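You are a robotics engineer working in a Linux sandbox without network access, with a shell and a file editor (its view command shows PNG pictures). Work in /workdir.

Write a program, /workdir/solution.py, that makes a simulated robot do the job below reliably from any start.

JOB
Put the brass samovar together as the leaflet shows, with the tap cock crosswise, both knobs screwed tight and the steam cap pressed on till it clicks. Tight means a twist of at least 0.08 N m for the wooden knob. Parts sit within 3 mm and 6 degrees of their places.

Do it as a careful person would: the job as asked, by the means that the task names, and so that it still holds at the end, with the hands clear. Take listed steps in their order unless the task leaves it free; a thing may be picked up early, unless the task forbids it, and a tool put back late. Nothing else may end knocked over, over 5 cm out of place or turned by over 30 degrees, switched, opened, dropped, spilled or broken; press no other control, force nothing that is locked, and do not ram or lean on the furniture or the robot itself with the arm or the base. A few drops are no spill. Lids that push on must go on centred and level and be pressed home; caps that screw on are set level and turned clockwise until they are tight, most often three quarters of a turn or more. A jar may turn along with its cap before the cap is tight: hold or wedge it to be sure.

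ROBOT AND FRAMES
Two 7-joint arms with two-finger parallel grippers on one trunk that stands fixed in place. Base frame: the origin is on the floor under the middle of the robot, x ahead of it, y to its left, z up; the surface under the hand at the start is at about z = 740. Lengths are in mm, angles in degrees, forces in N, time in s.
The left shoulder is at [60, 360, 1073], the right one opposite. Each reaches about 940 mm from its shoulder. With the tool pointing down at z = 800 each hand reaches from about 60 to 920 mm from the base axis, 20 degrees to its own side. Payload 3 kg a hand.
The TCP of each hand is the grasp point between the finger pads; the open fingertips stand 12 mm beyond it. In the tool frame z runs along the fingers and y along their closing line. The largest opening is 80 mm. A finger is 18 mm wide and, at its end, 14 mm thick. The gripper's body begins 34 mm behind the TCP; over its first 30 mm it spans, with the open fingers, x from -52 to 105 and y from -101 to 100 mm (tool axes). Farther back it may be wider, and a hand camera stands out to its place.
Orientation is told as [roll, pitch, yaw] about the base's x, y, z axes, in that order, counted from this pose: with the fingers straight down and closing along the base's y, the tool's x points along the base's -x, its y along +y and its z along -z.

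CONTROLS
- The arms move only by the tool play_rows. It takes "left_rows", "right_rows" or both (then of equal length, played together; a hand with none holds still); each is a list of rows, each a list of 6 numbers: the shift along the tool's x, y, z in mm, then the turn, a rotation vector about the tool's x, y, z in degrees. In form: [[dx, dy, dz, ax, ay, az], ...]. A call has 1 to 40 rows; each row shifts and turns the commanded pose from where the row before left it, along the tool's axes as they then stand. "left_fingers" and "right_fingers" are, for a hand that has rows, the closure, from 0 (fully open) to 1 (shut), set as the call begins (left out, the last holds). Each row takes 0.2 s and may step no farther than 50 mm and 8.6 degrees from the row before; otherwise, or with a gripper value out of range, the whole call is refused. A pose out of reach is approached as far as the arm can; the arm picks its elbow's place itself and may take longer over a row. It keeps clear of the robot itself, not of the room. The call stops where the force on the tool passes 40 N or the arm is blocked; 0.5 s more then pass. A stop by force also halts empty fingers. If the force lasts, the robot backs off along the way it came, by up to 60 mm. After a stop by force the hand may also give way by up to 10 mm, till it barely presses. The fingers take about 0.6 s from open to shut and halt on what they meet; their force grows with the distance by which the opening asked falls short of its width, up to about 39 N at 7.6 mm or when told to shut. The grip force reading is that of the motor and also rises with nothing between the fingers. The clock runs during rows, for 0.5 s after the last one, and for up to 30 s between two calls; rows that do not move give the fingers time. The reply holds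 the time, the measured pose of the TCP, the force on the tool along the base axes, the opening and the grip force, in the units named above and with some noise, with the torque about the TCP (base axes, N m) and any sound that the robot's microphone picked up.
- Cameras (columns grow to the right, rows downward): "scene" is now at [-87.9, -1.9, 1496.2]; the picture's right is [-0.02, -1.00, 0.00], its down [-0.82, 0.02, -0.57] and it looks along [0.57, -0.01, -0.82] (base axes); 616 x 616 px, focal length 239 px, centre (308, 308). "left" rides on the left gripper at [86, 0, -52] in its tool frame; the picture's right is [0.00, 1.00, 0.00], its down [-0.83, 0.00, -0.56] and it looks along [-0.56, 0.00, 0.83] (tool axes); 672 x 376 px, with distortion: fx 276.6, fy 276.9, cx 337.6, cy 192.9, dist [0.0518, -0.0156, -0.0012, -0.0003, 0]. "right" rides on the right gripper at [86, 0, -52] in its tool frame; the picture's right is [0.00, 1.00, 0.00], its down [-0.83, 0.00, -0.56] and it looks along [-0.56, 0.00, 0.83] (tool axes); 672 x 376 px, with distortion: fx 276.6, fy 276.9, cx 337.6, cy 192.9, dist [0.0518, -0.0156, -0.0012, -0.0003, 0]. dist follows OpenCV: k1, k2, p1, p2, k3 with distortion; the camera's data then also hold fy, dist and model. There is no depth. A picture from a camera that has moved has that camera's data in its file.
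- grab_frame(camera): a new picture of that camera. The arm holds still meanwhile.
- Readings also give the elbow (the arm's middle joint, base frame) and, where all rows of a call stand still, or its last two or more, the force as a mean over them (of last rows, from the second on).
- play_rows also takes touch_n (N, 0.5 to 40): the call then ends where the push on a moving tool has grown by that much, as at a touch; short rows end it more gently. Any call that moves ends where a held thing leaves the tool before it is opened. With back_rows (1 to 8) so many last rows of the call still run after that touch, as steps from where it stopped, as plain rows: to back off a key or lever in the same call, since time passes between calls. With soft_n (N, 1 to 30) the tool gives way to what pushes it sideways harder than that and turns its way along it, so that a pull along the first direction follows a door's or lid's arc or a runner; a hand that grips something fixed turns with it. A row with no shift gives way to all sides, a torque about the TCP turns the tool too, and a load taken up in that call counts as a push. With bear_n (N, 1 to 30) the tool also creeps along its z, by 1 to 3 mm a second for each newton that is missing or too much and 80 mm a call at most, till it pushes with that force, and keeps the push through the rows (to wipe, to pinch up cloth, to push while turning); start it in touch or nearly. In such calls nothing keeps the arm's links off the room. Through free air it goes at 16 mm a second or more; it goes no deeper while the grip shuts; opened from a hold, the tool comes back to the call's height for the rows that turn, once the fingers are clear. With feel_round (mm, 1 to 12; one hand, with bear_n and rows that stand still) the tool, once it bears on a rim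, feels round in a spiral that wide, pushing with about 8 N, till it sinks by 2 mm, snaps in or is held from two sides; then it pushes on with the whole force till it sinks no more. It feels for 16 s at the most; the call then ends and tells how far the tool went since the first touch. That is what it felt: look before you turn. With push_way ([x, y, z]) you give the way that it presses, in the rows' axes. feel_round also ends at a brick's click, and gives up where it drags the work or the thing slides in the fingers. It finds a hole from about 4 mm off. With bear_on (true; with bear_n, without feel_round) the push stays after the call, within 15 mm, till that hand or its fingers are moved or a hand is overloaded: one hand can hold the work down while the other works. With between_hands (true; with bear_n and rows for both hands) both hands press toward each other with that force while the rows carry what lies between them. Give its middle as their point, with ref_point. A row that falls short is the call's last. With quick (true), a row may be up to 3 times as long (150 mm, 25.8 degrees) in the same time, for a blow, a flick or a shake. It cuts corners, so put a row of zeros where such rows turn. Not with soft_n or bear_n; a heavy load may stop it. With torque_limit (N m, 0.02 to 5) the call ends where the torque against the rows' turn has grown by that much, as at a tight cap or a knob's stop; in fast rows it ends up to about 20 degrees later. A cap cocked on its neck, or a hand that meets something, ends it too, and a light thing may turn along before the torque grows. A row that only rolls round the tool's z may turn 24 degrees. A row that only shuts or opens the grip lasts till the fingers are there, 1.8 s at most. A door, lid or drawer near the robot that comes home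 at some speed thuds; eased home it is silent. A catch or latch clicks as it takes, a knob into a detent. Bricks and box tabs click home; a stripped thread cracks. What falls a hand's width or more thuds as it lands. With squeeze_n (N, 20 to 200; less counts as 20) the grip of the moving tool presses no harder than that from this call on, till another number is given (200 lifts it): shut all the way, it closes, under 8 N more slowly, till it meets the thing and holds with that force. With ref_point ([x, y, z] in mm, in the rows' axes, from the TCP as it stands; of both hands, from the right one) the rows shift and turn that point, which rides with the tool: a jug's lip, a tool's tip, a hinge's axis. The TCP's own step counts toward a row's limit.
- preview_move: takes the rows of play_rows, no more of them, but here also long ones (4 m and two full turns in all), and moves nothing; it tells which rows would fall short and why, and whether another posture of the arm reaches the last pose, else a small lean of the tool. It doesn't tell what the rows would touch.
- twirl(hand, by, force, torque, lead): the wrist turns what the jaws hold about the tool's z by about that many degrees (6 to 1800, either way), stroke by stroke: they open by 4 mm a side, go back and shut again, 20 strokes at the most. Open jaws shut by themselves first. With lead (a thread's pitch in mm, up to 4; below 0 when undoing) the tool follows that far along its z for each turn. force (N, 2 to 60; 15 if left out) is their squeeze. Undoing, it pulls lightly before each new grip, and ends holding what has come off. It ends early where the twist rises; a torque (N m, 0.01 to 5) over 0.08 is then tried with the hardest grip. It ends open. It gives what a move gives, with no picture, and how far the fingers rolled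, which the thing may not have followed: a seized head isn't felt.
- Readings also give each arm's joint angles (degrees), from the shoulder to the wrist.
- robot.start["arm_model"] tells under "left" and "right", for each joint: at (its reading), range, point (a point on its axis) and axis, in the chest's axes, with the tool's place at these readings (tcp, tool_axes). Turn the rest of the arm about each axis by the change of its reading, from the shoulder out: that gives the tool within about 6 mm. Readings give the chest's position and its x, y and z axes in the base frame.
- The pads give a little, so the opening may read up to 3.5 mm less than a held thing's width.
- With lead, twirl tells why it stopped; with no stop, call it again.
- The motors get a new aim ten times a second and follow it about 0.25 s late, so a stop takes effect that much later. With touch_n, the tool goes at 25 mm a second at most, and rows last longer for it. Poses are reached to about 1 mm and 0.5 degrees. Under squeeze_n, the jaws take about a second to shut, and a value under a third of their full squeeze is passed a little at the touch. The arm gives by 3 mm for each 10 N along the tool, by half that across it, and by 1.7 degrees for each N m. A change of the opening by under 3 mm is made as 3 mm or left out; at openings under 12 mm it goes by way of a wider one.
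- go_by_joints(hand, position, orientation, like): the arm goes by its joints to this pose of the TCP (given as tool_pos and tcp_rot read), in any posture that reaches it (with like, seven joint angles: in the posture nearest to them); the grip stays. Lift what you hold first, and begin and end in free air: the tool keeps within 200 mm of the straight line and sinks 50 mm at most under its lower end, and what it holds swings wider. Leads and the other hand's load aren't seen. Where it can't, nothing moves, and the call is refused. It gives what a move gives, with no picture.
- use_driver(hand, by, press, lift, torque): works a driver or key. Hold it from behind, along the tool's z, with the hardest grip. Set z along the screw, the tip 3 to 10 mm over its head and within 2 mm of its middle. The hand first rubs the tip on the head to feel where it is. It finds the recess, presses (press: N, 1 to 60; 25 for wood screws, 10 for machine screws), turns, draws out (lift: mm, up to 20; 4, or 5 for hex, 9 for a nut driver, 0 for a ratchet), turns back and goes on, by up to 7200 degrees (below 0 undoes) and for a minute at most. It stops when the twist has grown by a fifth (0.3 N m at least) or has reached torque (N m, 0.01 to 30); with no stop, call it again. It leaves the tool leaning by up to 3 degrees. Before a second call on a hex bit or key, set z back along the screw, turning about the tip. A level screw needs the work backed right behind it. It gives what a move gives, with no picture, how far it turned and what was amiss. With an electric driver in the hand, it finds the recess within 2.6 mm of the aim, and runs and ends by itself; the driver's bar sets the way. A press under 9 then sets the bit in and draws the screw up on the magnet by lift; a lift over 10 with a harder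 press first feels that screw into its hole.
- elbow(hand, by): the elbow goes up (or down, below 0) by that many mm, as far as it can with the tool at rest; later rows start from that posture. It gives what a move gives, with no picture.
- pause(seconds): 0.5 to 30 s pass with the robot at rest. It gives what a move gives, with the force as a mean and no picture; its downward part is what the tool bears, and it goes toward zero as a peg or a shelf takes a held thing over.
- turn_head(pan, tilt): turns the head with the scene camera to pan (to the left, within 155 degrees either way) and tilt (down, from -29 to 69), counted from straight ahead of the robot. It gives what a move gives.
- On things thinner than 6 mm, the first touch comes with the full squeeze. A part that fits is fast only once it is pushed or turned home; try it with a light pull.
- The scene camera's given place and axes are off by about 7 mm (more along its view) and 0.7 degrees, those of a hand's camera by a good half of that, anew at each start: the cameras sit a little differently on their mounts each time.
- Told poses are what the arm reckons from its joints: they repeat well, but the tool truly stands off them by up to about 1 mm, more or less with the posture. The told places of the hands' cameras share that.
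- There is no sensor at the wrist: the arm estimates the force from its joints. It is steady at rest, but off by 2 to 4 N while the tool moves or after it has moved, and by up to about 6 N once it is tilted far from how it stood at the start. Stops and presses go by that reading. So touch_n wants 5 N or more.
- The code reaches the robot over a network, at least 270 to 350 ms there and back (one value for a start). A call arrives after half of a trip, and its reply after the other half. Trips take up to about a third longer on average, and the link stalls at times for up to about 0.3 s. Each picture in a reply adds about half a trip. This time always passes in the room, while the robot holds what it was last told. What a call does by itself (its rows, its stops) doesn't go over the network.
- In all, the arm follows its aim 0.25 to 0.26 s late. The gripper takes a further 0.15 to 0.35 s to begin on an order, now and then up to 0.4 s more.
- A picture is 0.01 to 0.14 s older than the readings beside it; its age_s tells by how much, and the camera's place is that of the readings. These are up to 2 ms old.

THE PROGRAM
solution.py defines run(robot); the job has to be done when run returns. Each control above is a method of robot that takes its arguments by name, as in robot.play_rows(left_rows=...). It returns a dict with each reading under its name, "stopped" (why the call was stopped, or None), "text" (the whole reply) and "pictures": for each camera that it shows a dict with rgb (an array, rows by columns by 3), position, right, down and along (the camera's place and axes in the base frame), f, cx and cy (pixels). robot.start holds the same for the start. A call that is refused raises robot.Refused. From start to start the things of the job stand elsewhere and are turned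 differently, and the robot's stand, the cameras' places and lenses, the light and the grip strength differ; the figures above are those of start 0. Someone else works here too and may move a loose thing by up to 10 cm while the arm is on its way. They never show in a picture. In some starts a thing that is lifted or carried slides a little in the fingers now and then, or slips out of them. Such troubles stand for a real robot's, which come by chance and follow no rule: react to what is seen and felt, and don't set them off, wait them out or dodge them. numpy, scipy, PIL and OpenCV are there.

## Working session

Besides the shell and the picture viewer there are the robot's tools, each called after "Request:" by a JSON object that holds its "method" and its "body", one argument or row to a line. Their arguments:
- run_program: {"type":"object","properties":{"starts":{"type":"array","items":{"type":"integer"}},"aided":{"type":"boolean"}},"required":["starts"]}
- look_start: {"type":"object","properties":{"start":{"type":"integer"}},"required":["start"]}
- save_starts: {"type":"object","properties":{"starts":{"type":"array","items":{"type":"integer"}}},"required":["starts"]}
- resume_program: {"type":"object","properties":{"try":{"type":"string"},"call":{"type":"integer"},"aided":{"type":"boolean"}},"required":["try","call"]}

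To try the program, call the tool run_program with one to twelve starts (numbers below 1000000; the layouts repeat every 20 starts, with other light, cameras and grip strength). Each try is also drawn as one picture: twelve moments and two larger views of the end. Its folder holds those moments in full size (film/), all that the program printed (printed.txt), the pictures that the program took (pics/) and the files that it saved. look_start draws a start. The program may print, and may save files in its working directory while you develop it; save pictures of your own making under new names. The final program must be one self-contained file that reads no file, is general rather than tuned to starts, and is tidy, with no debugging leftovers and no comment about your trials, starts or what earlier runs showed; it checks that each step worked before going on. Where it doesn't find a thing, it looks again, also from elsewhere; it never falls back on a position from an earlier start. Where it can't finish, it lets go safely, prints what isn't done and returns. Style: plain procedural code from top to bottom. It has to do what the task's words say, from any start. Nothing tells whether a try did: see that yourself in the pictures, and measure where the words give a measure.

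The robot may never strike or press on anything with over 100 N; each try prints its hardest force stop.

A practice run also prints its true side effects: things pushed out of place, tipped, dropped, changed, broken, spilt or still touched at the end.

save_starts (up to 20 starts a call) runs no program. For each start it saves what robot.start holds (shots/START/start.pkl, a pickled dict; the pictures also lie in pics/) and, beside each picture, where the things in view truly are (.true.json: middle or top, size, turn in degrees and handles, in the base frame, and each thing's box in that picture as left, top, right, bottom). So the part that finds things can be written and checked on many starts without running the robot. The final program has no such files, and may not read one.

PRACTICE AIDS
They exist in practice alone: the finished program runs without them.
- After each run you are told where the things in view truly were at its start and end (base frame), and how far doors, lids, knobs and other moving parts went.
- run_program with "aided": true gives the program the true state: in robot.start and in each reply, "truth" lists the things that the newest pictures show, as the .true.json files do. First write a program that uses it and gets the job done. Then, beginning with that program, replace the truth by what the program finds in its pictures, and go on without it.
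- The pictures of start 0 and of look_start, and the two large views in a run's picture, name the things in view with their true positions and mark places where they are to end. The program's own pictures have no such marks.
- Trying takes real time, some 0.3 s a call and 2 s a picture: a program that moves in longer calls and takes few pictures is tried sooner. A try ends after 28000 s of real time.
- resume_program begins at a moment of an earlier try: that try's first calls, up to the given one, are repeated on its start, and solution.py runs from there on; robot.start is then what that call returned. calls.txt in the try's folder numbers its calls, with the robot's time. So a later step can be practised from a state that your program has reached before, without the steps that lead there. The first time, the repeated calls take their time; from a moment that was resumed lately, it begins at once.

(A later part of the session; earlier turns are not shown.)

```bash
cd /workdir; cat src/f_task.py; cat tail.py tests.py
```

```text
# ---------------------------------------------------------------- taking and setting down

def squeeze(hand, part, pose, grip, width):
    """Shut the fingers on a part, farther back if they jam on its shoulder, and check that they have it."""
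    for _ in range(3):
        settle(hand, pose @ grip)
        jammed = play(hand, [STILL] * 2, 0)['stopped']
        if not jammed and -5 < reading(hand, 'opening') - width < 4:
            HELD[hand] = (part, inverse(grip))
            return
        play(hand, [STILL] * 2, opening_for(width))
        if not jammed:
            break
        grip = grip @ shift(z=-1.5)
    FITTED.discard(part)
    raise Trouble(f'the {hand} hand did not get the {part}')


def grasp(hand, part, grip, width):
    """Take hold of a part; for a loose one, after a last look that it is still there."""
    tool = POSE[part] @ grip
    travel(hand, raised(tool, 55), opening_for(width))
    if part not in FITTED:
        poses, shares = refine(standing(), {part: (1, 1, 1, 0, 0, 0)}, [snap(hand)], (3, 2))
        if shares[part] < 0.15 or length((poses[part] - POSE[part])[:2, 3]) > 2.5:
            raise Trouble(f'the {part} is no longer where it was seen')
    move(hand, raised(tool, 4), 5, touch_n=8)
    squeeze(hand, part, POSE[part], grip, width)


def pick(hand, part, grip, width):
    grasp(hand, part, grip, width)
    FITTED.discard(part)
    FAST.discard(part)
    move(hand, raised(tool_of(hand), 25), 10)


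def tool_for(hand, pose):
    """The tool pose that brings what a hand holds to a pose."""
    return pose @ inverse(HELD[hand][1])


def release(hand):
    """Open the fingers and draw them away upward."""
    del HELD[hand]
    tool = tool_of(hand)
    play(hand, [STILL] * 2, opening_for(reading(hand, 'opening')))
    slide(hand, raised(tool, 45), 15)


def lower(hand, goal, touch=6):
    """Let a held part sink till it touches; gives how far above its goal that was."""
    tool = tool_for(hand, goal)
    slide(hand, raised(tool, -6), 2, touch_n=touch)
    if reading(hand, 'opening') < 6:
        raise Trouble(f'the {HELD[hand][0]} has slipped from the {hand} hand')
    return tool_of(hand)[2, 3] - tool[2, 3]


def set_down(hand, place):
    part = HELD[hand][0]
    travel(hand, tool_for(hand, raised(place, 35)))
    if lower(hand, place) > 9:
        ROOM['clutter'] = np.vstack([ROOM['clutter'], cylinders_of(part, place)])
        raise Trouble(f'something is in the way under the {part}')
    release(hand)
    update(part, place)


def set_aside(hand):
    """Set what a hand holds down on a free place."""
    part, hold = HELD[hand]
    rest = UPRIGHT if hold[2, 2] < -0.8 else rest_of(part, POSE[part])
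    cylinders, width = obstacles(), opening_for(reading(hand, 'opening'))
    places = [(cost + strain(hand, tool_for(hand, place), width, cylinders, cylinders), place)
              for cost, place in spare_places(part, hand, rest)]
    cost, place = min(places, key=lambda option: option[0])
    if cost == np.inf:
        raise Trouble(f'there is no free place for the {part}')
    set_down(hand, place)


def hand_over(giver):
    """Pass a part that is held by its lower end to the other hand, which takes it by its upper end."""
    taker, (part, hold) = OTHER[giver], HELD[giver]
    pose, take = meeting(giver, part, inverse(hold))
    width, views = GRIPS[kind(part)][1], []
    travel(giver, tool_for(giver, pose))
    pose = tool_of(giver) @ hold
    back = pose @ shift(z=75) @ take
    travel(taker, back @ shift(z=-45), max(45, opening_for(width)))
    for tool in (back @ turn(z=80 * SIDE[giver]), back):
        move(taker, tool, 30)
        views.append(snap(taker))
        views[-1]['fingers'] += [(shape, tool_of(giver)) for shape in finger_pieces(reading(giver, 'opening'))]
    if reading(giver, 'opening') < 6:
        raise Trouble(f'the {part} has slipped from the {giver} hand')
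    poses, shares = refine({part: pose}, {part: (2.5, 2.5, 2.5, 0.5, 0.5, 0.5)}, views, (10, 6, 4, 2.5, 2))
    if shares[part] > 0.25:
        pose = poses[part]
    move(taker, pose @ shift(z=30) @ take, 15, width=opening_for(width))
    move(taker, pose @ take, 4, touch_n=8)
    squeeze(taker, part, pose, take, width)
    del HELD[giver]
    POSE[part] = pose
    play(giver, [STILL] * 2, min(80, max(width, reading(giver, 'opening')) + 17))
    slide(giver, tool_of(giver) @ shift(z=-70), 15)
    move(taker, tool_of(taker) @ shift(z=-25), 15)
    park(giver)


def rearrange(wanted):
    """Carry a part to a free place and stand it up there. If it is hemmed in, a neighbour goes instead."""
    spot = middle_of(wanted, POSE[wanted])
    apart = {part: length((middle_of(part, pose) - spot)[:2]) - size_of(part, pose) for part, pose in loose().items()}
    for part in sorted(apart, key=apart.get):
        choice = apart[part] < 130 and plan_move(part, hands_for(POSE[part]))
        if not choice:
            continue
        hand = choice[0]
        locate(hand, part)
        choice = plan_move(part, [hand])
        if choice:
            _, grip, width, place = choice
            pick(hand, part, grip, width)
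            if place is None:
                hand_over(hand)
                set_aside(OTHER[hand])
            else:
                set_down(hand, place)
            return


# ---------------------------------------------------------------- fitting

PROBES = [(0, 0)] + [(radius * np.cos(angle), radius * np.sin(angle))
                     for radius, count in ((1.2, 6), (2.4, 10), (3.6, 14))
                     for angle in np.linspace(0, 2 * np.pi, count, endpoint=False)]


def hover(hand, goal, height):
    travel(hand, tool_for(hand, raised(goal, height + 30)))
    move(hand, tool_for(hand, raised(goal, height)), 4, touch_n=7)


def insert(hand, part, goal):
    """Lower a part onto its seat, feeling round where it meets a rim. The lid's last rim is 6 mm high."""
    height = SEATS[part][2] + 6
    home = 4.5 if part == 'lid' else min(SEATS[part][2] - 1.5, 9.5)
    hover(hand, goal, height)
    for x, y in PROBES:
        aim = shift(x, y) @ goal
        settle(hand, tool_for(hand, raised(aim, height)))
        height = lower(hand, aim, 8 if part == 'cap' else 6)
        if height < -4.5:
            raise Trouble(f'there is nothing under the {part}')
        if height < home:
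            return
        height += 3
        move(hand, tool_for(hand, raised(aim, height)), 5)
    raise Trouble(f'the {part} does not go into its place')


def insert_cock(hand, goal):
    """The boiler tips under a push on its tap too light to feel, so the camera watches whether the tap gives."""
    hover(hand, goal, 27)
    for offset in (0, -1.8, 1.8, -3.6, 3.6, -5.4, 5.4):
        tool = tool_for(hand, goal @ shift(x=offset))
        settle(hand, raised(tool, 27))
        at_rest = spout_end(hand)
        if at_rest is None:
            raise Trouble('the tap is not to be seen')
        for height in (16.5, 9):
            move(hand, raised(tool, height), 2)
            end = spout_end(hand)
            if end is None or end < at_rest - 2.7:
                break
        else:
            move(hand, raised(tool, 1.2), 2)
            return
        move(hand, raised(tool, 27), 3)
    raise Trouble('the cock does not go into the tap')


def screw_tight(hand):
    """Twirl a knob down, back on the stud's axis after each turn; tells whether it got tight."""
    axis = tool_of(hand)
    for _ in range(10):
        stopped = call('twirl', hand=hand, by=360, force=15, torque=0.13, lead=0.8)['stopped']
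        if 'torque asked' in str(stopped):
            return True
        if reading(hand, 'opening') < 6:
            break
        settle(hand, tool_at((*axis[:2, 3], tool_of(hand)[2, 3]), bearing(-tool_of(hand)[:3, 0])))
    return False


def press(hand, forces):
    """Push down ever harder till there is a click, then take the push off again; tells whether it clicked."""
    for force in forces:
        if 'snap' not in LINK['heard']:
            play(hand, [STILL] * 10, bear_n=force)
    for _ in range(3):
        push = reading(hand, 'wrist_force')[2]
        if push > 4:
            slide(hand, raised(tool_of(hand), 0.3 * (push - 2)), 3)
    return 'snap' in LINK['heard']


def press_cap(hand):
    """Press the cap on in the grip or, if it takes more than the grip holds, with the shut fingertips."""
    tool = tool_of(hand)
    if press(hand, (12, 20)):
        return True
    play(hand, [STILL] * 2, opening_for(reading(hand, 'opening')))
    slide(hand, raised(tool, 22), 10)
    play(hand, [STILL] * 2, 0)
    slide(hand, raised(tool, 22) @ shift(y=5), 5)
    return press(hand, (8, 16, 24, 30))


def fasten(hand, part, goal):
    """Make a part that is in its place fast in the way it takes, and let go of it."""
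    FITTED.add(part)
    update(part, goal)
    if screw_tight(hand) if kind(part) == 'knob' else part != 'cap' or press_cap(hand):
        FAST.add(part)
    release(hand)


def put_in(hand, part, goal):
    LINK['heard'] = ''
    if part == 'cock':
        insert_cock(hand, goal)
    else:
        insert(hand, part, goal)
    fasten(hand, part, goal)


def take_for_fitting(part):
    """Get a part from the table into a hand that can fit it: gives the hand and the part's goal."""
    for _ in range(5):
        choice = not lies(part, POSE[part]) and plan_fitting(part, seat_of(part), HANDS)
        if not choice:
            rearrange(part)
            continue
        hand = choice[0]
        seat = find_seat(hand, part)
        locate(hand, part)
        choice = not lies(part, POSE[part]) and plan_fitting(part, seat, [hand])
        if choice:
            _, grip, width, goal = choice
            pick(hand, part, grip, width)
            return hand, goal
    raise Trouble(f'there is no way to take the {part}')


def put_right(hand, part):
    """Check a part on the samovar; one that is loose, turned or askew is taken hold of again and put right."""
    for tries_left in (2, 1, 0):
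        fast = part in FAST or kind(part) not in ('grate', 'knob', 'cap')
        seated, straight = (fast, True) if part == 'grate' else inspect(hand, part)
        if fast and seated and straight:
            FAULTY.discard(part)
            return
        choice = tries_left and plan_fitting(part, seat_of(part), HANDS)
        if not choice:
            break
        hand, grip, width, goal = choice
        park(OTHER[hand])
        if SEATS[part][0] == 'lid':
            grasp(hand, part, grip, width)
            fasten(hand, part, POSE[part])
        elif seated:
            grasp(hand, part, grip, width)
            follow(hand, [tool_for(hand, raised(pose, 1.5)) for pose in (POSE[part], goal)], 1)
            move(hand, tool_for(hand, goal), 1)
            fasten(hand, part, goal)
        else:
            pick(hand, part, grip, width)
            put_in(hand, part, goal)
    FAULTY.add(part)


def fit(part):
    """Fit a part, unless it is on already, and check it."""
    if part not in POSE:
        raise Trouble(f'the {part} is not to be found')
    hand = hands_for(seat_of(part))[0]
    if part not in FITTED:
        hand, goal = take_for_fitting(part)
        put_in(hand, part, goal)
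    put_right(hand, part)
    if SEATS[part][0] == 'lid':
        SHAPES['lid'] += [piece(shape['colour'], shape['points'] + SEATS[part][1]) for shape in SHAPES[kind(part)]]
        del POSE[part]


# ---------------------------------------------------------------- the job

def prepare_site():
    """Stand the foot where both arms reach it, with room all round."""
    def choose(hands):
        choice = plan('foot', grips('foot', POSE['foot'], True), spins('foot', ROOM['site']), hands)
        if not choice:
            raise Trouble('the foot cannot be taken where it is')
        return choice

    ROOM['site'] = choose_site()
    for part in 2 * in_the_way(ROOM['site']):
        if part in in_the_way(ROOM['site']):
            rearrange(part)
    if length((ROOM['site'] - POSE['foot'])[:2, 3]) > 5:
        hand = choose(HANDS)[0]
        locate(hand, 'foot')
        _, grip, width, place = choose([hand])
        pick(hand, 'foot', grip, width)
        set_down(hand, place)


def assemble():
    """Go on with the leaflet from where the work stands."""
    for part in {'foot', 'boiler'} - set(POSE):
        raise Trouble(f'the {part} is not to be found')
    if 'boiler' not in FITTED:
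        prepare_site()
    while STEPS:
        fit(STEPS[0])
        del STEPS[0]


def note_drop(hand):
    """A part that has slipped out right over its seat counts as being on it, till a look tells otherwise."""
    part, hold = HELD.pop(hand)
    pose = tool_of(hand) @ hold
    if part == STEPS[0] and length((pose - seat_of(part))[:2, 3]) < 15:
        FITTED.add(part)
        update(part, shift(*seat_of(part)[:3, 3]) @ turn(z=bearing(pose[:3, 0])))


def let_go():
    """Get both hands free and clear, setting down what they hold."""
    call('pause', seconds=1.5)
    for hand in sorted(HANDS, key=lambda hand: hand in HELD):
        if hand in HELD and reading(hand, 'opening') < 6:
            note_drop(hand)
        if hand in HELD and HELD[hand][0] in FITTED:
            release(hand)
        elif tool_of(hand)[2, 3] < 1060:
            slide(hand, raised(tool_of(hand), 55) if hand in HELD else tool_of(hand) @ shift(z=-55), 10)
    for hand in list(HELD):
        park(OTHER[hand])
        set_aside(hand)
    for hand in HANDS:
        park(hand)


def run(robot):
    LINK.update(robot=robot, readings=robot.start, heard='')
    ROOM['clutter'] = np.zeros((0, 4))
    # Screwing and pressing can turn the lid and the cock, so these two are checked again.
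    STEPS[:] = ['grate', 'boiler', 'cock', 'lid', 'knob 1', 'knob 2', 'cap', 'lid', 'cock',
                'crown', 'teapot', 'teapot lid', 'cock']
    for attempt in range(12):
        try:
            if attempt:
                let_go()
            take_stock()
            assemble()
            break
        except (Trouble, robot.Refused) as trouble:
            print(trouble)
    try:
        let_go()
    except (Trouble, robot.Refused) as trouble:
        print(trouble)
    undone = [part for part in SEATS if part in STEPS or part in FAULTY]
    print('not done: ' + ', '.join(undone) if undone else 'the samovar is put together')
# ---- debug tail
import pickle, traceback, time
np.set_printoptions(precision=1, suppress=True, linewidth=220)
DBG = {'n': 0, 'shots': [], 'stack': [], 'truth': {}}
LOG = open('log.txt', 'w')
def log(*a):
    print(f"{LINK['readings'].get('clock', 0):6.0f} #{DBG['n']}", ' ' * len(DBG['stack']), *a, file=LOG, flush=True)
def short(v):
    if isinstance(v, np.ndarray) and v.shape == (4, 4): return f'<{v[0,3]:.1f} {v[1,3]:.1f} {v[2,3]:.1f} y{bearing(v[:3,0]):.1f} l{lean_of(v):.1f}>'
    if isinstance(v, np.ndarray): return str(v) if v.size < 8 else f'arr{v.shape}'
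    if isinstance(v, (float, np.floating)): return f'{v:.2f}'
    if isinstance(v, dict): return 'view' if 'picture' in v else '{' + ' '.join(f'{k}:{short(x)}' for k, x in v.items()) + '}' if len(v) < 3 else '{..}'
    if isinstance(v, (list, tuple)): return '(' + ' '.join(short(x) for x in v) + ')' if len(v) < 6 else f'[{len(v)}]'
    return str(v)
def traced(name):
    f = globals()[name]
    def g(*a, **k):
        log('>' + name, *[short(x) for x in a]); DBG['stack'].append(name + ':' + ','.join(x for x in a if isinstance(x, str)))
        try: r = f(*a, **k)
        except Trouble as e: log('!TROUBLE', e); raise
        finally: DBG['stack'].pop()
        if r is not None: log('<' + name, short(r))
        return r
    globals()[name] = g
for _n in DEBUG_NAMES if 'DEBUG_NAMES' in globals() else 'take_stock calibrate locate find_seat inspect grasp pick release lower set_down set_aside rearrange hand_over hover insert insert_cock spout_end screw_tight press_cap press put_right fit choose_site let_go note_drop identify turn_lid meeting untwist find_samovar prepare_site squeeze'.split():
    if _n in globals(): traced(_n)
_refine = refine
def refine(poses, freedom, views, *a, **k):
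    out, shares = _refine(poses, freedom, views, *a, **k)
    log('refine', len(views), a[1:] or '', *[f'{p} {shares[p]:.2f} {short(out[p])} d{(out[p] - poses[p])[:3, 3]}' for p in freedom if len(freedom) < 3],
        *[np.r_[MOUNT[h][:3, 3], rotation_of(MOUNT[h])] for h in k.get('tune', ())])
    return out, shares
_search = search
def search(part, *a):
    r = _search(part, *a); log('search', part, short(r)); return r
_call = call
def call(control, **k):
    r = _call(control, **k); DBG['n'] += 1
    for t in r.get('truth') or []: DBG['truth'][t['name'] + (str(round(t['centre'][2] / 100)) + str(round(t['centre'][1] / 30)) if 'knob' in t['name'] else '')] = t
    if control != 'grab_frame':
        h = k.get('hand') or ('left' if 'left_rows' in k else 'right')
        odd = {x: v for x, v in r.items() if not x.startswith(('left_', 'right_', 'chest', 'head')) and "allow a turn" not in x and x not in ("clock", "text", "truth", "pictures") and v is not None}
        log('  .', control[:5], h[0], len(k.get(h + '_rows', [])), {x: v for x, v in k.items() if not x.endswith('rows') and x != 'hand'} or '', short(tool_of(h)), 'F', np.array(r[h + '_wrist_force']),
            'o', r[h + '_opening'], 'j', [round(r[h + '_joint angles'][i]) for i in (0, 2, 6)], round(posture(h, tool_of(h))[3]), odd or '', r['text'] if control == 'twirl' and r.get('fingers rolled', 0) < 350 else '')
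    else: DBG['last'] = r.get('truth')
    return r
_snap = snap
def snap(hand, *a):
    v = _snap(hand, *a)
    DBG['shots'].append(dict(n=DBG['n'] + 1, h=hand, pic={k: x for k, x in v['picture'].items() if k != 'rgb'}, tool=v['tool'], width=reading(hand, 'opening'), tag='/'.join(DBG['stack']),
                             truth=DBG['last'], POSE=dict(POSE), HELD=dict(HELD), FITTED=list(FITTED), MOUNT=dict(MOUNT), other=tool_of(OTHER[hand]), other_width=reading(OTHER[hand], 'opening')))
    log('snap', len(DBG['shots']) - 1, hand)
    return v
_run = run
def run(robot):
    t = time.time()
    try: _run(robot)
    except Exception: print(traceback.format_exc()[-700:]); log(traceback.format_exc())
    pickle.dump(DBG['shots'], open('meta.pkl', 'wb')); pickle.dump((ROOM, POSE), open('room.pkl', 'wb'))
    print('END', len(STEPS), LINK['readings']['clock'], f'real {time.time() - t:.0f}')

# ---- practice tests
LAYOUTS = {0: [723.0, 479.0], 1: [595.0, 399.0], 2: [841.0, 454.0], 3: [651.0, 261.0], 4: [701.0, 287.0], 5: [677.0, 256.0], 6: [692.0, 526.0], 7: [510.0, 331.0], 8: [823.0, 346.0], 9: [848.0, 375.0], 10: [744.0, 438.0], 11: [628.0, 390.0], 12: [875.0, 272.0], 13: [628.0, 561.0], 14: [777.0, 441.0], 15: [630.0, 195.0], 16: [770.0, 323.0], 17: [737.0, 249.0], 18: [704.0, 372.0], 19: [784.0, 344.0]}
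TESTS = {5: 'knob lidturn', 6: 'crown', 10: 'crown', 16: 'dropboiler', 17: 'dropgrate droplid', 18: 'blindknob1 blindteapot', 19: 'dropknob1 dropcrown'}
TODO = set()
_run2 = run
def run(robot):
    b = [t['centre'][:2] for t in robot.start.get('truth') or [] if t['name'] == 'samovar boiler']
    if b:
        k = min(LAYOUTS, key=lambda i: length(np.subtract(LAYOUTS[i], b[0])))
        TODO.update(TESTS.get(k, '').split()); print('TEST', sorted(TODO))
    _run2(robot)
def once(name):
    if name in TODO: TODO.discard(name); log('TEST', name); return True
def lay(part, options, rest):
    for hand in hands_for(POSE[part]):
        if plan(part, options(), spare_places(part, hand, rest), [hand]):
            locate(hand, part)
            c = plan(part, options(), spare_places(part, hand, rest), [hand])
            if c:
                pick(hand, part, c[1], c[2]); set_down(hand, c[3]); return True
_prep = prepare_site
def prepare_site():
    ROOM['site'] = choose_site(); done = False
    if once('cock'):
        done |= bool(lay('cock', lambda: [(0, tool_at((0, 0, 46), y, t), 37) for y in (0, 180) for t in range(-30, 31, 5)], shift(z=7) @ turn(y=42)))
    if once('crown'):
        done |= bool(lay('crown', lambda: [(0, tool_at((0, 0, 30), y, t), 58) for y in range(0, 360, 180) for t in range(-50, 51, 5)], shift(z=28) @ turn(y=68)))
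    if once('knob'):
        keep = SHAPES['knob'], LYING['knob'], SIDE_GRIPS['knob'], GRIPS['knob'], BULK['knob']
        flip = shift(z=34.3) @ turn(y=180)
        SHAPES['knob'] = [piece('wood', apply(flip, s['points'])) for s in keep[0]]
        LYING['knob'] = [turn(z=180) @ r @ flip for r in keep[1][:2]]
        SIDE_GRIPS['knob'] = ((3, 19), (17.3, 20), 34); GRIPS['knob'] = (31, 13.4); BULK['knob'] = ('wood', 10, 9, [0])
        for k in ('knob 1', 'knob 2'): POSE[k] = POSE[k] @ flip
        try:
            for k in ('knob 1', 'knob 2'):
                c = plan_move(k, HANDS)
                if c and c[3] is None: rearrange(k); done = True; break
        finally:
            SHAPES['knob'], LYING['knob'], SIDE_GRIPS['knob'], GRIPS['knob'], BULK['knob'] = keep
    if done: raise Trouble('test set up')
    _prep()
_press = press
def press(hand, forces):
    return _press(hand, (3,) if once('cap') else forces)
_press_cap = press_cap
def press_cap(hand):
    return False if once('capagain') else _press_cap(hand)
_screw = screw_tight
def screw_tight(hand):
    if once('loose'):
        call('twirl', hand=hand, by=720, force=15, torque=0.13, lead=0.8); return False
    return _screw(hand)
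_put_in = put_in
def put_in(hand, part, goal):
    _put_in(hand, part, goal @ turn(z=-8) if once(part + 'turn') else goal)

_hover = hover
def hover(hand, goal, height):
    _hover(hand, goal, height)
    if once('drop' + HELD[hand][0].replace(' ', '')):
        play(hand, [STILL] * 3, 80); slide(hand, raised(tool_of(hand), 45), 15); play(hand, [STILL] * 3, 0)
        raise Trouble('test drop')
_inspect = inspect
def inspect(hand, part):
    if once('blind' + part.replace(' ', '')):
        FITTED.discard(part); raise Trouble('test blind')
    return _inspect(hand, part)
```

```bash
cd /workdir; cat src/b_vision.py; cat lg.sh v1.py t12.py
```

```text
# ---------------------------------------------------------------- pictures

def ramp(values, low, high):
    return np.clip((values - low) / (high - low), 0, 1)


def finger_pieces(width):
    inner = width / 2
    pad = block((-11, 11), (inner - 0.5, inner + 15), (-10, 13))
    stalk = np.vstack([block((-11, 11), (inner + 4, inner + 16), [-7]),
                       block((-15, 15), (inner + 14, inner + 32), [-36])])
    return [piece('finger', points * (1, side, 1)) for points in (pad, stalk) for side in (1, -1)]


def make_view(hand, picture, width):
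    """A picture with its colour features: signed ones for edges, memberships for areas."""
    smooth = cv2.GaussianBlur(picture['rgb'].astype(np.float32), (0, 0), 0.8) + 6
    red, green, blue = smooth.transpose(2, 0, 1)
    yellow, ruddy = (red - blue) / (red + blue), (red - green) / (red + green)
    bluish = (yellow < -0.09) & (ruddy < -0.04) & (green < blue)
    level = np.median(green[bluish]) if bluish.mean() > 0.02 else np.median(green)
    tint = np.median(yellow[bluish]) if bluish.mean() > 0.02 else -0.2
    light, warmth = green / level, yellow - tint
    grey = ramp(warmth, 0.08, 0.14) * ramp(yellow, 0.2, 0.14) * ramp(ruddy, -0.08, -0.05)
    wood = ramp(yellow, 0.02, 0.12) * ramp(ruddy / np.maximum(yellow, 0.05), 0.3, 0.42)
    red_part = ramp(ruddy, 0.1, 0.2) * ramp(ruddy / np.maximum(yellow, 0.05), 0.7, 0.9)
    brass = ramp(yellow, 0.1, 0.22) * ramp(ruddy / np.maximum(yellow, 0.05), 0.5, 0.38)
    darkness = -0.5 * np.sqrt(light * (1 + ruddy))
    axes = np.linalg.svd(np.array([picture['right'], picture['down'], picture['along']], float).T)
    camera = shift(*picture['position'])
    camera[:3, :3] = axes[0] @ axes[2]
    tool = camera @ inverse(CAMERA)
    return {'hand': hand, 'picture': picture, 'camera': camera, 'tool': tool,
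            'fingers': [(part, tool) for part in finger_pieces(width)],
            'edges': {'brass': yellow, 'steel': -yellow, 'iron': darkness + warmth / 2, 'hole': darkness,
                      'wood': 1.5 * ruddy, 'copper': 1.5 * ruddy, 'red': ruddy,
                      'china': 0.25 * np.minimum(red, blue) / level},
            'areas': {'brass': brass, 'wood': wood * (1 - red_part), 'copper': wood, 'red': red_part,
                      'iron': ramp(warmth, 0.06, 0.14) * ramp(yellow, 0.2, 0.12) * ramp(light, 0.95, 0.75),
                      'china': np.maximum(grey * ramp(light, 0.5, 0.8), red_part / 2),
                      'table': ramp(warmth, 0.15, 0.08) * ramp(green / blue, 1.02, 0.96)}}


def camera_of(view):
    return view['camera'] @ MOUNT.get(view['hand'], np.eye(4))


def project(view, points, camera=None):
    """Pixel places of points; those that are out of the lens's field land far outside."""
    picture = view['picture']
    local = apply(inverse(camera_of(view) if camera is None else camera), points)
    depth = np.maximum(local[..., 2], 1.0)
    x, y = local[..., 0] / depth, local[..., 1] / depth
    k1, k2, p1, p2, k3 = picture['dist']
    square = np.minimum(x * x + y * y, 2.6)
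    gain = 1 + square * (k1 + square * (k2 + square * k3))
    cross = np.clip(2 * x * y, -3, 3)
    u = x * gain + p1 * cross + p2 * (square + 2 * np.minimum(x * x, 3))
    v = y * gain + p2 * cross + p1 * (square + 2 * np.minimum(y * y, 3))
    pixels = np.stack([picture['f'] * u + picture['cx'], picture['fy'] * v + picture['cy']], -1)
    return np.clip(pixels, -4000, 4000)


def sample(image, pixels):
    """Values of an image at pixel places, 0 outside it."""
    return map_coordinates(image, [pixels[..., 1], pixels[..., 0]], order=1)


def pieces_of(poses):
    return [(shape, pose) for part, pose in poses.items() for shape in SHAPES[kind(part)]]


def cover(view, pieces, margin=0):
    """The pixels that the pieces cover."""
    mask = np.zeros(view['picture']['rgb'].shape[:2], np.uint8)
    for shape, pose in pieces:
        pixels = project(view, apply(pose, shape['points'])).round().astype(np.int32)
        if np.abs(pixels).max() < 4000:
            cv2.fillConvexPoly(mask, cv2.convexHull(pixels), 1)
    return cv2.dilate(mask, np.ones((2 * margin + 1,) * 2, np.uint8)).astype(np.float32)


def hidden(points, eye, shape, pose):
    """Which points a convex piece hides from the eye."""
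    local = apply(inverse(pose), np.vstack([points, eye]))
    heights = local @ shape['faces'][:, :3].T + shape['faces'][:, 3] + 0.8
    start, end = heights[:-1], heights[-1]
    crossing = start / (start - end + 1e-9)
    enter = np.where(start > 0, np.where(end < 0, crossing, 2), 0).max(1)
    return enter < np.where((start <= 0) & (end > 0), crossing, 1).min(1)


def contour(view, shape, pose, spacing):
    """Points along a piece's outline in the part's frame, their pixels and outward normals."""
    pixels = project(view, apply(pose, shape['points']))
    ring = cv2.convexHull(pixels.astype(np.float32), returnPoints=False)[:, 0]
    ring = np.append(ring, ring[0])
    sides = np.diff(pixels[ring], axis=0)
    way = np.append(0, np.cumsum(length(sides)))
    stops = np.linspace(0, way[-1], int(np.clip(way[-1] / spacing, 12, 90)), endpoint=False)
    points = np.stack([np.interp(stops, way, column) for column in shape['points'][ring].T], -1)
    sides = sides[np.clip(np.searchsorted(way, stops, 'right') - 1, 0, len(sides) - 1)]
    normals = np.c_[sides[:, 1], -sides[:, 0]] / np.maximum(length(sides), 1e-6)[:, None]
    return points, project(view, apply(pose, points)), normals


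def in_picture(view, pixels, margin):
    height, width = view['picture']['rgb'].shape[:2]
    return ((pixels > margin) & (pixels < (width - 1 - margin, height - 1 - margin))).all(-1)


# ---------------------------------------------------------------- fitting shapes to edges

def outline(view, part, poses, label):
    """The stretches of a part's outline that can be seen, piece by piece."""
    eye = camera_of(view)[:3, 3]
    near = {name: pose for name, pose in poses.items() if length(pose[:2, 3] - poses[part][:2, 3]) < 300}
    others = pieces_of(near) + view['fingers']
    spots = [project(view, apply(pose, shape['points'])) for shape, pose in others]
    fingers = cover(view, view['fingers'], 2)
    stretches = []
    for shape in SHAPES[kind(part)]:
        if not shape['label'].startswith(label) or (shape['colour'] == 'hole' and lies(part, poses[part])):
            continue
        points, pixels, normals = contour(view, shape, poses[part], 2.5)
        seen = in_picture(view, pixels, 5)
        if not seen.any():
            continue
        world = apply(poses[part], points)
        low, high = pixels.min(0) - 3, pixels.max(0) + 3
        alike = []
        for (other, pose), spot in zip(others, spots):
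            if (other is shape and pose is poses[part]) or (spot.min(0) > high).any() or (spot.max(0) < low).any():
                continue
            if other['colour'] == shape['colour']:
                alike.append((other, pose))
            if not (shape['colour'] == 'hole' and pose is poses[part]):
                seen &= ~hidden(world, eye, other, pose)
        behind = np.maximum(cover(view, alike), fingers if part in dict(HELD.values()) else 0)
        seen &= sample(behind, pixels + 2.5 * normals) < 0.3
        if seen.any():
            stretches.append((shape['colour'], points[seen], pixels[seen], normals[seen]))
    return stretches


def find_edges(view, stretches, reach):
    """The steepest fall of each piece's colour across its outline: points, edge pixels, normals."""
    steps = np.arange(-reach - 1.5, reach + 1.51, 0.5)
    found = [np.zeros((0, 7))]
    for colour, points, pixels, normals in stretches:
        profile = sample(view['edges'][colour], pixels[:, None] + steps[:, None] * normals[:, None])
        fall, places = profile[:, :-4] - profile[:, 4:], steps[2:-2]
        best = (fall * (1 - 0.3 * (places / reach) ** 2))[:, 1:-1].argmax(1) + 1
        before, peak, after = (fall[np.arange(len(best)), best + k] for k in (-1, 0, 1))
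        offsets = places[best] + 0.25 * (before - after) / np.minimum(before - 2 * peak + after, -1e-6)
        good = (peak > 0.045) & (np.abs(offsets - places[best]) < 0.5) & in_picture(view, pixels, reach + 2)
        found.append(np.c_[points, pixels + offsets[:, None] * normals, normals][good])
    found = np.vstack(found)
    return found[:, :3], found[:, 3:5], found[:, 5:]


def refine(poses, freedom, views, reaches=(6, 4, 2.5, 2), label='', tune=()):
    """Fit poses to the edges in the views, and with tune also those hands' camera mounts.

    freedom gives each fitted part's likely error along and about the base axes (0: fixed).
    Returns the poses and, for each fitted part, the share of its outline that lies on edges.
    """
    poses, first = dict(poses), dict(poses)
    spread = np.array(list(freedom.values()) + [(3, 3, 8, 0.5, 0.5, 0.5)] * len(tune), float)
    slots = {name: index for index, name in enumerate([*freedom, *tune])}
    mounts = {hand: MOUNT.get(hand, np.eye(4)) for hand in HANDS}

    def unpack(values):
        changes = np.zeros(spread.shape)
        changes[spread > 0] = values[1:] * spread[spread > 0]
        return ({part: nudge(first[part], changes[slots[part]]) for part in freedom},
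                {hand: mounts[hand] @ nudge(np.eye(4), changes[slots[hand]]) for hand in tune})

    def misfits(values):
        trial, tuned = unpack(values)
        return [((project(view, apply(trial[part], points),
                          view['camera'] @ tuned.get(view['hand'], mounts[view['hand']])) - pixels)
                 * normals).sum(1) + 0.15 * values[0] for part, view, points, pixels, normals in marks]

    values = np.zeros(1 + np.count_nonzero(spread))
    for reach in reaches:
        marks, counts = [], dict.fromkeys(freedom, 0)
        for part in freedom:
            for view in views:
                stretches = outline(view, part, poses, label)
                counts[part] += sum(len(stretch[1]) for stretch in stretches)
                marks.append((part, view, *find_edges(view, stretches, reach)))
        scale = max(0.4, reach / 5)
        for _ in range(3):
            errors = np.concatenate(misfits(values))
            slopes = np.array([np.concatenate(misfits(values + step)) - errors
                               for step in np.eye(len(values)) * 0.01]).T / 0.01
            weights = 0.5 / (scale ** 2 + errors ** 2)
            values = values - np.linalg.solve(slopes.T * weights @ slopes + np.eye(len(values)),
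                                              slopes.T * weights @ errors + values)
        trial, tuned = unpack(values)
        poses.update(trial)
        MOUNT.update(tuned)
    shares = dict.fromkeys(freedom, 0.0)
    for mark, errors in zip(marks, misfits(values)):
        shares[mark[0]] += np.count_nonzero(np.abs(errors) < 1.2) / (counts[mark[0]] + 8)
    return poses, shares


def contrast(part, poses, views, label):
    """How well the colours fall off across the outline of a part's labelled pieces."""
    falls = [sample(view['edges'][colour], pixels - 1.5 * normals)
             - sample(view['edges'][colour], pixels + 1.5 * normals)
             for view in views for colour, _, pixels, normals in outline(view, part, poses, label)]
    return np.clip(np.concatenate(falls + [np.zeros(8)]), -0.25, 0.25).mean()


# ---------------------------------------------------------------- finding parts by colour

def free_pixels(view, poses):
    return 1 - cover(view, pieces_of(poses) + view['fingers'], 3)


def match(part, trials, shifts, views, frees, depth):
    """The best of the trial poses and shifts, by the part's colour inside its outline and none outside."""
    best = (0.0, trials[0])
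    shapes = [shape for shape in SHAPES[kind(part)] if shape['colour'] not in ('hole', 'steel')]
    for pose in trials:
        total, weight = np.zeros(len(shifts)), np.full(len(shifts), 6.0)
        for view, free in zip(views, frees):
            own = cover(view, [(shape, pose) for shape in shapes])
            for shape in shapes:
                points, pixels, normals = contour(view, shape, pose, 2 * depth)
                keep = sample(own, pixels + 2 * normals) < 0.5
                inward = min(depth, np.ptp(pixels, axis=0).min() / 3)
                pixels = project(view, apply(pose, points[keep])[None] + shifts[:, None])
                inside, outside = pixels - inward * normals[keep], pixels + depth * normals[keep]
                valid = sample(free, inside) * sample(free, outside)
                fits = sample(view['areas'][shape['colour']], inside) * sample(view['areas']['table'], outside)
                total += (valid * fits).sum(1)
                weight += valid.sum(1)
        index = (total / weight).argmax()
        if total[index] / weight[index] > best[0]:
            best = (total[index] / weight[index], shift(*shifts[index]) @ pose)
    return best


def grid(radius, count):
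    return block(np.linspace(-radius, radius, count), np.linspace(-radius, radius, count), [0])


GROUND = np.stack(np.meshgrid(np.arange(240, 1140, 4.0), np.arange(-760, 800, 4.0), [0.0],
                              indexing='ij'), -1)[:, :, 0]


def ground_map(views, frees, colour, height):
    """For each spot of the table, how much the views show a colour at that height, and how many see it."""
    total, weight = 0, 0
    for view, free in zip(views, frees):
        pixels = project(view, GROUND + (0, 0, TABLE + height))
        valid = sample(free, pixels)
        total, weight = total + valid * sample(view['areas'][colour], pixels), weight + valid
    return total / (weight + 0.2), weight


def table_top(views):
    """The spots of the ground grid that lie on the table."""
    share, weight = ground_map(views, [free_pixels(view, {}) for view in views], 'table', 0)
    plain = cv2.morphologyEx((share * weight > 0.6).astype(np.uint8), cv2.MORPH_OPEN, np.ones((7, 7), np.uint8))
    _, labels, stats, _ = cv2.connectedComponentsWithStats(plain)
    if len(stats) < 2:
        raise Trouble('the table is not to be seen')
    spots = np.argwhere(labels == 1 + stats[1:, cv2.CC_STAT_AREA].argmax())[:, ::-1]
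    return cv2.fillConvexPoly(np.zeros_like(plain), cv2.convexHull(spots.astype(np.int32)), 1) > 0


def search(part, rest, views, known, region):
    """Likely poses of a part that rests in some way within a region, with their scores, the best first."""
    colour, height, radius, yaws = BULK[kind(part)]
    if rest is not UPRIGHT:
        height, yaws = rest[2, 3] + rest[2, 2] * height, range(0, 360, 20)
    frees = [free_pixels(view, known) for view in views]
    share = ground_map(views, frees, colour, height)[0]
    heat = (cv2.GaussianBlur(share, (0, 0), radius / 7) - cv2.GaussianBlur(share, (0, 0), radius / 3 + 2)) * region
    found = []
    for _ in range(6):
        x, y, _ = GROUND[np.unravel_index(heat.argmax(), heat.shape)]
        if heat.max() < 0.08:
            break
        heat[length(GROUND - (x, y, 0)) < 1.3 * radius + 10] = 0
        centre = np.array([x, y, TABLE + height])
        order = sorted((length(camera_of(view)[:3, 3] - centre), index) for index, view in enumerate(views)
                       if sample(frees[index], project(view, centre[None]))[0] > 0.5)
        chosen = [index for _, index in order[:3]]
        some = [views[index] for index in chosen], [frees[index] for index in chosen]
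        span = 7 + radius / 3
        rough = [resting(rest, x, y, yaw) for yaw in yaws[::1 if radius < 15 else 4]]
        score, pose = match(part, rough, grid(span, 9), *some, 2 + span / 6)
        if score > max([0.15] + [earlier / 2 for earlier, _ in found]):
            x, y = (pose @ inverse(rest))[:2, 3]
            fine = [resting(rest, x, y, yaw) for yaw in yaws]
            found.append(match(part, fine, grid(span / 4, 5), *some, 2.2))
    return sorted(found, key=lambda option: -option[0])

#!/bin/bash
# lg.sh RUN from to : compact log between call numbers
awk -v a=$2 -v b=$3 '$2 ~ /^#[0-9]+$/ {n=substr($2,2)+0; if(n>=a&&n<=b)print}' runs/$1/log.txt | sed -E 's/ +/ /g; s/play_ //; s/the force on the tool changed by as much as was asked.*/TOUCH/; s/; the commanded pose.*//' | grep -v -E "check_hold|^ [0-9]+ #[0-9]+ search" | cut -c1-${4:-210}
from dev import *
run=sys.argv[1]; M=metas(run); ims=[]
for i in map(int,sys.argv[2:]):
    m=M[i]; v=view_of(run,m)
    im=cv2.rotate(np.ascontiguousarray(v['picture']['rgb'][:,:,::-1]),cv2.ROTATE_180); cv2.putText(im,f"{i} {m['tag'][-50:]}",(3,14),0,0.45,(0,255,255),1)
    ims.append(im)
while len(ims)%2: ims.append(0*ims[0])
cv2.imwrite('/tmp/m.png',np.vstack([np.hstack(ims[i:i+2]) for i in range(0,len(ims),2)]))
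# timeline of true changes
from dev import *
for run in sys.argv[2:]:
    M=pickle.load(open(f'runs/{run}/meta.pkl','rb')); last={}; print('==',run)
    for i,m in enumerate(M):
        out=[]
        for t in m['truth'] or []:
            k=NAMES.get(t['name'])
            if not k or (sys.argv[1]!='all' and k not in sys.argv[1].split(',')): continue
            s=(*np.round(t['centre']).astype(int),int(t['yaw']),int(t['tilt']))
            if k=='knob':
                if any(max(abs(np.subtract(s,o)))<2 for o in last.get(k,[])): continue
                last.setdefault(k,[]).append(s); out.append(f'{k} {" ".join(map(str,s))}'); continue
            if k in last and max(abs(np.subtract(s,last[k])))<2: continue
            if k in last: out.append(f'{k} {" ".join(map(str,s))}')
            last[k]=s
        if out: print(i,'#%d'%m['n'],m['tag'][-40:],'|',' ; '.join(out))
```

```bash
cd /workdir; grep -E "TEST|TROUBLE|>rearrange|>fit|<inspect|>take_stock|note_drop" runs/021_start136/log.txt | cut -c1-200; python3 t12.py all 021_start136 | cut -c1-220
```

```text
     0 #0  >take_stock
    82 #33   >rearrange grate
   124 #46     !TROUBLE the left hand was stopped on its way (stopped in row 6 (left hand): the held thing left the tool; the commanded pose is now the measured one)
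   124 #46    !TROUBLE the left hand was stopped on its way (stopped in row 6 (left hand): the held thing left the tool; the commanded pose is now the measured one)
   124 #46   !TROUBLE the left hand was stopped on its way (stopped in row 6 (left hand): the held thing left the tool; the commanded pose is now the measured one)
   126 #47   >note_drop left
   135 #50  >take_stock
   163 #68   >rearrange grate
   221 #82   >rearrange cock
   245 #92     !TROUBLE the left hand was stopped (stopped in row 4 (left hand): the held thing left the tool; the commanded pose is now the measured one)
   245 #92    !TROUBLE the left hand was stopped (stopped in row 4 (left hand): the held thing left the tool; the commanded pose is now the measured one)
   245 #92   !TROUBLE the left hand was stopped (stopped in row 4 (left hand): the held thing left the tool; the commanded pose is now the measured one)
   248 #93   >note_drop left
   253 #95  >take_stock
   281 #113   >rearrange cock
   324 #123     !TROUBLE the left hand was stopped (stopped in row 4 (left hand): the held thing left the tool; the commanded pose is now the measured one)
   324 #123    !TROUBLE the left hand was stopped (stopped in row 4 (left hand): the held thing left the tool; the commanded pose is now the measured one)
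   324 #123   !TROUBLE the left hand was stopped (stopped in row 4 (left hand): the held thing left the tool; the commanded pose is now the measured one)
   326 #124   >note_drop left
   332 #126  >take_stock
   360 #144   >rearrange cock
   411 #158   >rearrange knob 2
   481 #186   >rearrange cap
   544 #213      !TROUBLE the left hand was stopped on its way (stopped in row 19 (left hand): the held thing left the tool; the commanded pose is now the measured one)
   544 #213     !TROUBLE the left hand was stopped on its way (stopped in row 19 (left hand): the held thing left the tool; the commanded pose is now the measured one)
   544 #213    !TROUBLE the left hand was stopped on its way (stopped in row 19 (left hand): the held thing left the tool; the commanded pose is now the measured one)
   544 #213   !TROUBLE the left hand was stopped on its way (stopped in row 19 (left hand): the held thing left the tool; the commanded pose is now the measured one)
   546 #214   >note_drop left
   552 #216  >take_stock
   580 #234   >rearrange lid
   649 #249   >rearrange cap
   764 #296  >fit grate
   817 #316  >fit boiler
   853 #330    !TROUBLE the left hand was stopped (stopped in row 4 (left hand): the held thing left the tool; the commanded pose is now the measured one)
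   853 #330   !TROUBLE the left hand was stopped (stopped in row 4 (left hand): the held thing left the tool; the commanded pose is now the measured one)
   855 #331   >note_drop left
   863 #334  >take_stock
   891 #352  >fit boiler
   956 #368    TEST dropboiler
   962 #371    !TROUBLE test drop
   962 #371   !TROUBLE test drop
   964 #372   >note_drop left
   971 #374  >take_stock
  1000 #392  >fit boiler
  1033 #402     !TROUBLE the boiler is not on the foot
  1033 #402    !TROUBLE the boiler is not on the foot
  1033 #402   !TROUBLE the boiler is not on the foot
  1043 #405  >take_stock
== 021_start136
0 #4 take_stock: | knob 418 77 751 -64 92 ; knob 423 -206 751 -152 92
17 #53 take_stock: | grate 550 6 753 -13 0
28 #85 re_site:/rearrange:cock/locate:left,cock | grate 561 460 753 -14 0
42 #129 take_stock: | cock 418 434 769 42 0
53 #161 ite:/rearrange:knob 2/locate:left,knob 2 | cock 461 460 769 30 0
56 #173 re_site:/rearrange:knob 2/hand_over:left | knob 621 -134 829 90 45
58 #189 are_site:/rearrange:cap/locate:right,cap | knob 640 -279 757 0 0
61 #201 pare_site:/rearrange:cap/hand_over:right | cap 621 -64 827 -90 45
63 #219 take_stock: | cap 532 177 748 164 90
74 #253 are_site:/rearrange:cap/locate:right,cap | lid 846 463 754 30 0
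77 #268 pare_site:/rearrange:cap/hand_over:right | cap 621 -24 826 -174 45
79 #285 prepare_site:/locate:left,foot | cap 461 200 751 -170 0
82 #299 fit:grate/find_seat:left,grate | foot 642 0 771 70 0
87 #319 fit:boiler/find_seat:left,boiler | grate 642 0 799 -14 0
92 #337 take_stock: | boiler 766 324 824 91 0
105 #377 take_stock: | grate 640 -2 799 -18 0 ; boiler 595 -24 879 -86 9
```

```bash
cd /workdir; grep -E "TEST|TROUBLE|>rearrange|>fit|<inspect|>take_stock|note_drop" runs/021_start146/log.txt | cut -c1-160; python3 t12.py crown,teapot,tlid,"teapot lid" 021_start146 | cut -c1-220
```

```text
     0 #0  >take_stock
    79 #33  TEST crown
   138 #56  >take_stock
   165 #74   >rearrange lid
   220 #88   >rearrange teapot lid
   264 #103   >rearrange cock
   306 #119   >rearrange knob 2
   378 #147      !TROUBLE the left hand was stopped on its way (stopped in row 25 (left hand): the held thing left the tool; the commanded pose is now the measu
   378 #147     !TROUBLE the left hand was stopped on its way (stopped in row 25 (left hand): the held thing left the tool; the commanded pose is now the measur
   378 #147    !TROUBLE the left hand was stopped on its way (stopped in row 25 (left hand): the held thing left the tool; the commanded pose is now the measure
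   378 #147   !TROUBLE the left hand was stopped on its way (stopped in row 25 (left hand): the held thing left the tool; the commanded pose is now the measured
   380 #148   >note_drop left
   387 #151  >take_stock
   465 #183  >fit grate
   510 #202  >fit boiler
   566 #226    <inspect (True True)
   566 #226  >fit cock
   645 #266    <inspect (True False)
   681 #281    <inspect (True False)
   708 #293    <inspect (True True)
   708 #293  >fit lid
   771 #318    <inspect (True True)
   771 #318  >fit knob 1
  1020 #358    <inspect (True True)
  1020 #358  >fit knob 2
  1020 #358   >rearrange knob 2
  1347 #427    <inspect (True True)
  1347 #427  >fit cap
  1347 #427   >rearrange cap
  1509 #490    <inspect (True True)
  1509 #490  >fit lid
  1528 #496    <inspect (True True)
  1528 #496  >fit cock
  1538 #500    <inspect (True False)
  1570 #513    <inspect (True True)
  1570 #513  >fit crown
  1570 #513   >rearrange crown
  1614 #527     !TROUBLE the right hand was stopped on its way (stopped in row 9 (right hand): the held thing left the tool; the commanded pose is now the measu
  1614 #527    !TROUBLE the right hand was stopped on its way (stopped in row 9 (right hand): the held thing left the tool; the commanded pose is now the measur
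  1614 #527   !TROUBLE the right hand was stopped on its way (stopped in row 9 (right hand): the held thing left the tool; the commanded pose is now the measure
  1617 #528   >note_drop right
  1626 #530  >take_stock
  1653 #548  >fit crown
  1694 #564     !TROUBLE the left hand was stopped on its way (stopped in row 10 (left hand): the held thing left the tool; the commanded pose is now the measur
  1694 #564    !TROUBLE the left hand was stopped on its way (stopped in row 10 (left hand): the held thing left the tool; the commanded pose is now the measure
  1694 #564   !TROUBLE the left hand was stopped on its way (stopped in row 10 (left hand): the held thing left the tool; the commanded pose is now the measured
  1696 #565   >note_drop left
  1701 #567  >take_stock
  1728 #585  >fit crown
  1936 #720    !TROUBLE the crown does not go into its place
  1936 #720   !TROUBLE the crown does not go into its place
  1960 #727  >take_stock
  1987 #745  >fit crown
  2072 #785    <inspect (True True)
  2072 #785  >fit teapot
  2132 #807    !TROUBLE the right hand does not get to its goal
  2132 #807   !TROUBLE the right hand does not get to its goal
  2155 #815  >take_stock
  2183 #833  >fit teapot
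  2412 #976     !TROUBLE the teapot is not on the crown
  2412 #976    !TROUBLE the teapot is not on the crown
  2412 #976   !TROUBLE the teapot is not on the crown
  2420 #978  >take_stock
  2448 #996  >fit teapot
  2473 #1006     !TROUBLE the teapot is not on the crown
  2473 #1006    !TROUBLE the teapot is not on the crown
  2473 #1006   !TROUBLE the teapot is not on the crown
  2481 #1008  >take_stock
  2510 #1027  >fit teapot
  2535 #1037     !TROUBLE the teapot is not on the crown
  2535 #1037    !TROUBLE the teapot is not on the crown
  2535 #1037   !TROUBLE the teapot is not on the crown
  2543 #1039  >take_stock
  2571 #1057  >fit teapot
  2594 #1067     !TROUBLE the teapot is not on the crown
  2594 #1067    !TROUBLE the teapot is not on the crown
  2594 #1067   !TROUBLE the teapot is not on the crown
  2602 #1069  >take_stock
  2630 #1087  >fit teapot
  2653 #1097     !TROUBLE the teapot is not on the crown
  2653 #1097    !TROUBLE the teapot is not on the crown
  2653 #1097   !TROUBLE the teapot is not on the crown
  2661 #1099  >take_stock
  2690 #1118  >fit teapot
  2714 #1128     !TROUBLE the teapot is not on the crown
  2714 #1128    !TROUBLE the teapot is not on the crown
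  2714 #1128   !TROUBLE the teapot is not on the crown
== 021_start146
11 #30 take_stock: | crown 666 -294 760 -174 0
19 #59 take_stock: | crown 658 -335 769 -49 87
33 #108 re_site:/rearrange:cock/locate:left,cock | teapot lid 560 -420 755 129 0
154 #730 take_stock: | crown 622 460 760 71 180
167 #784 /put_right:left,crown/inspect:left,crown | crown 641 -1 972 43 180
174 #818 take_stock: | teapot 466 -280 776 178 0
187 #969 _right:right,teapot/inspect:right,teapot | crown 643 -1 972 43 180 ; teapot 643 2 1015 -94 0
```

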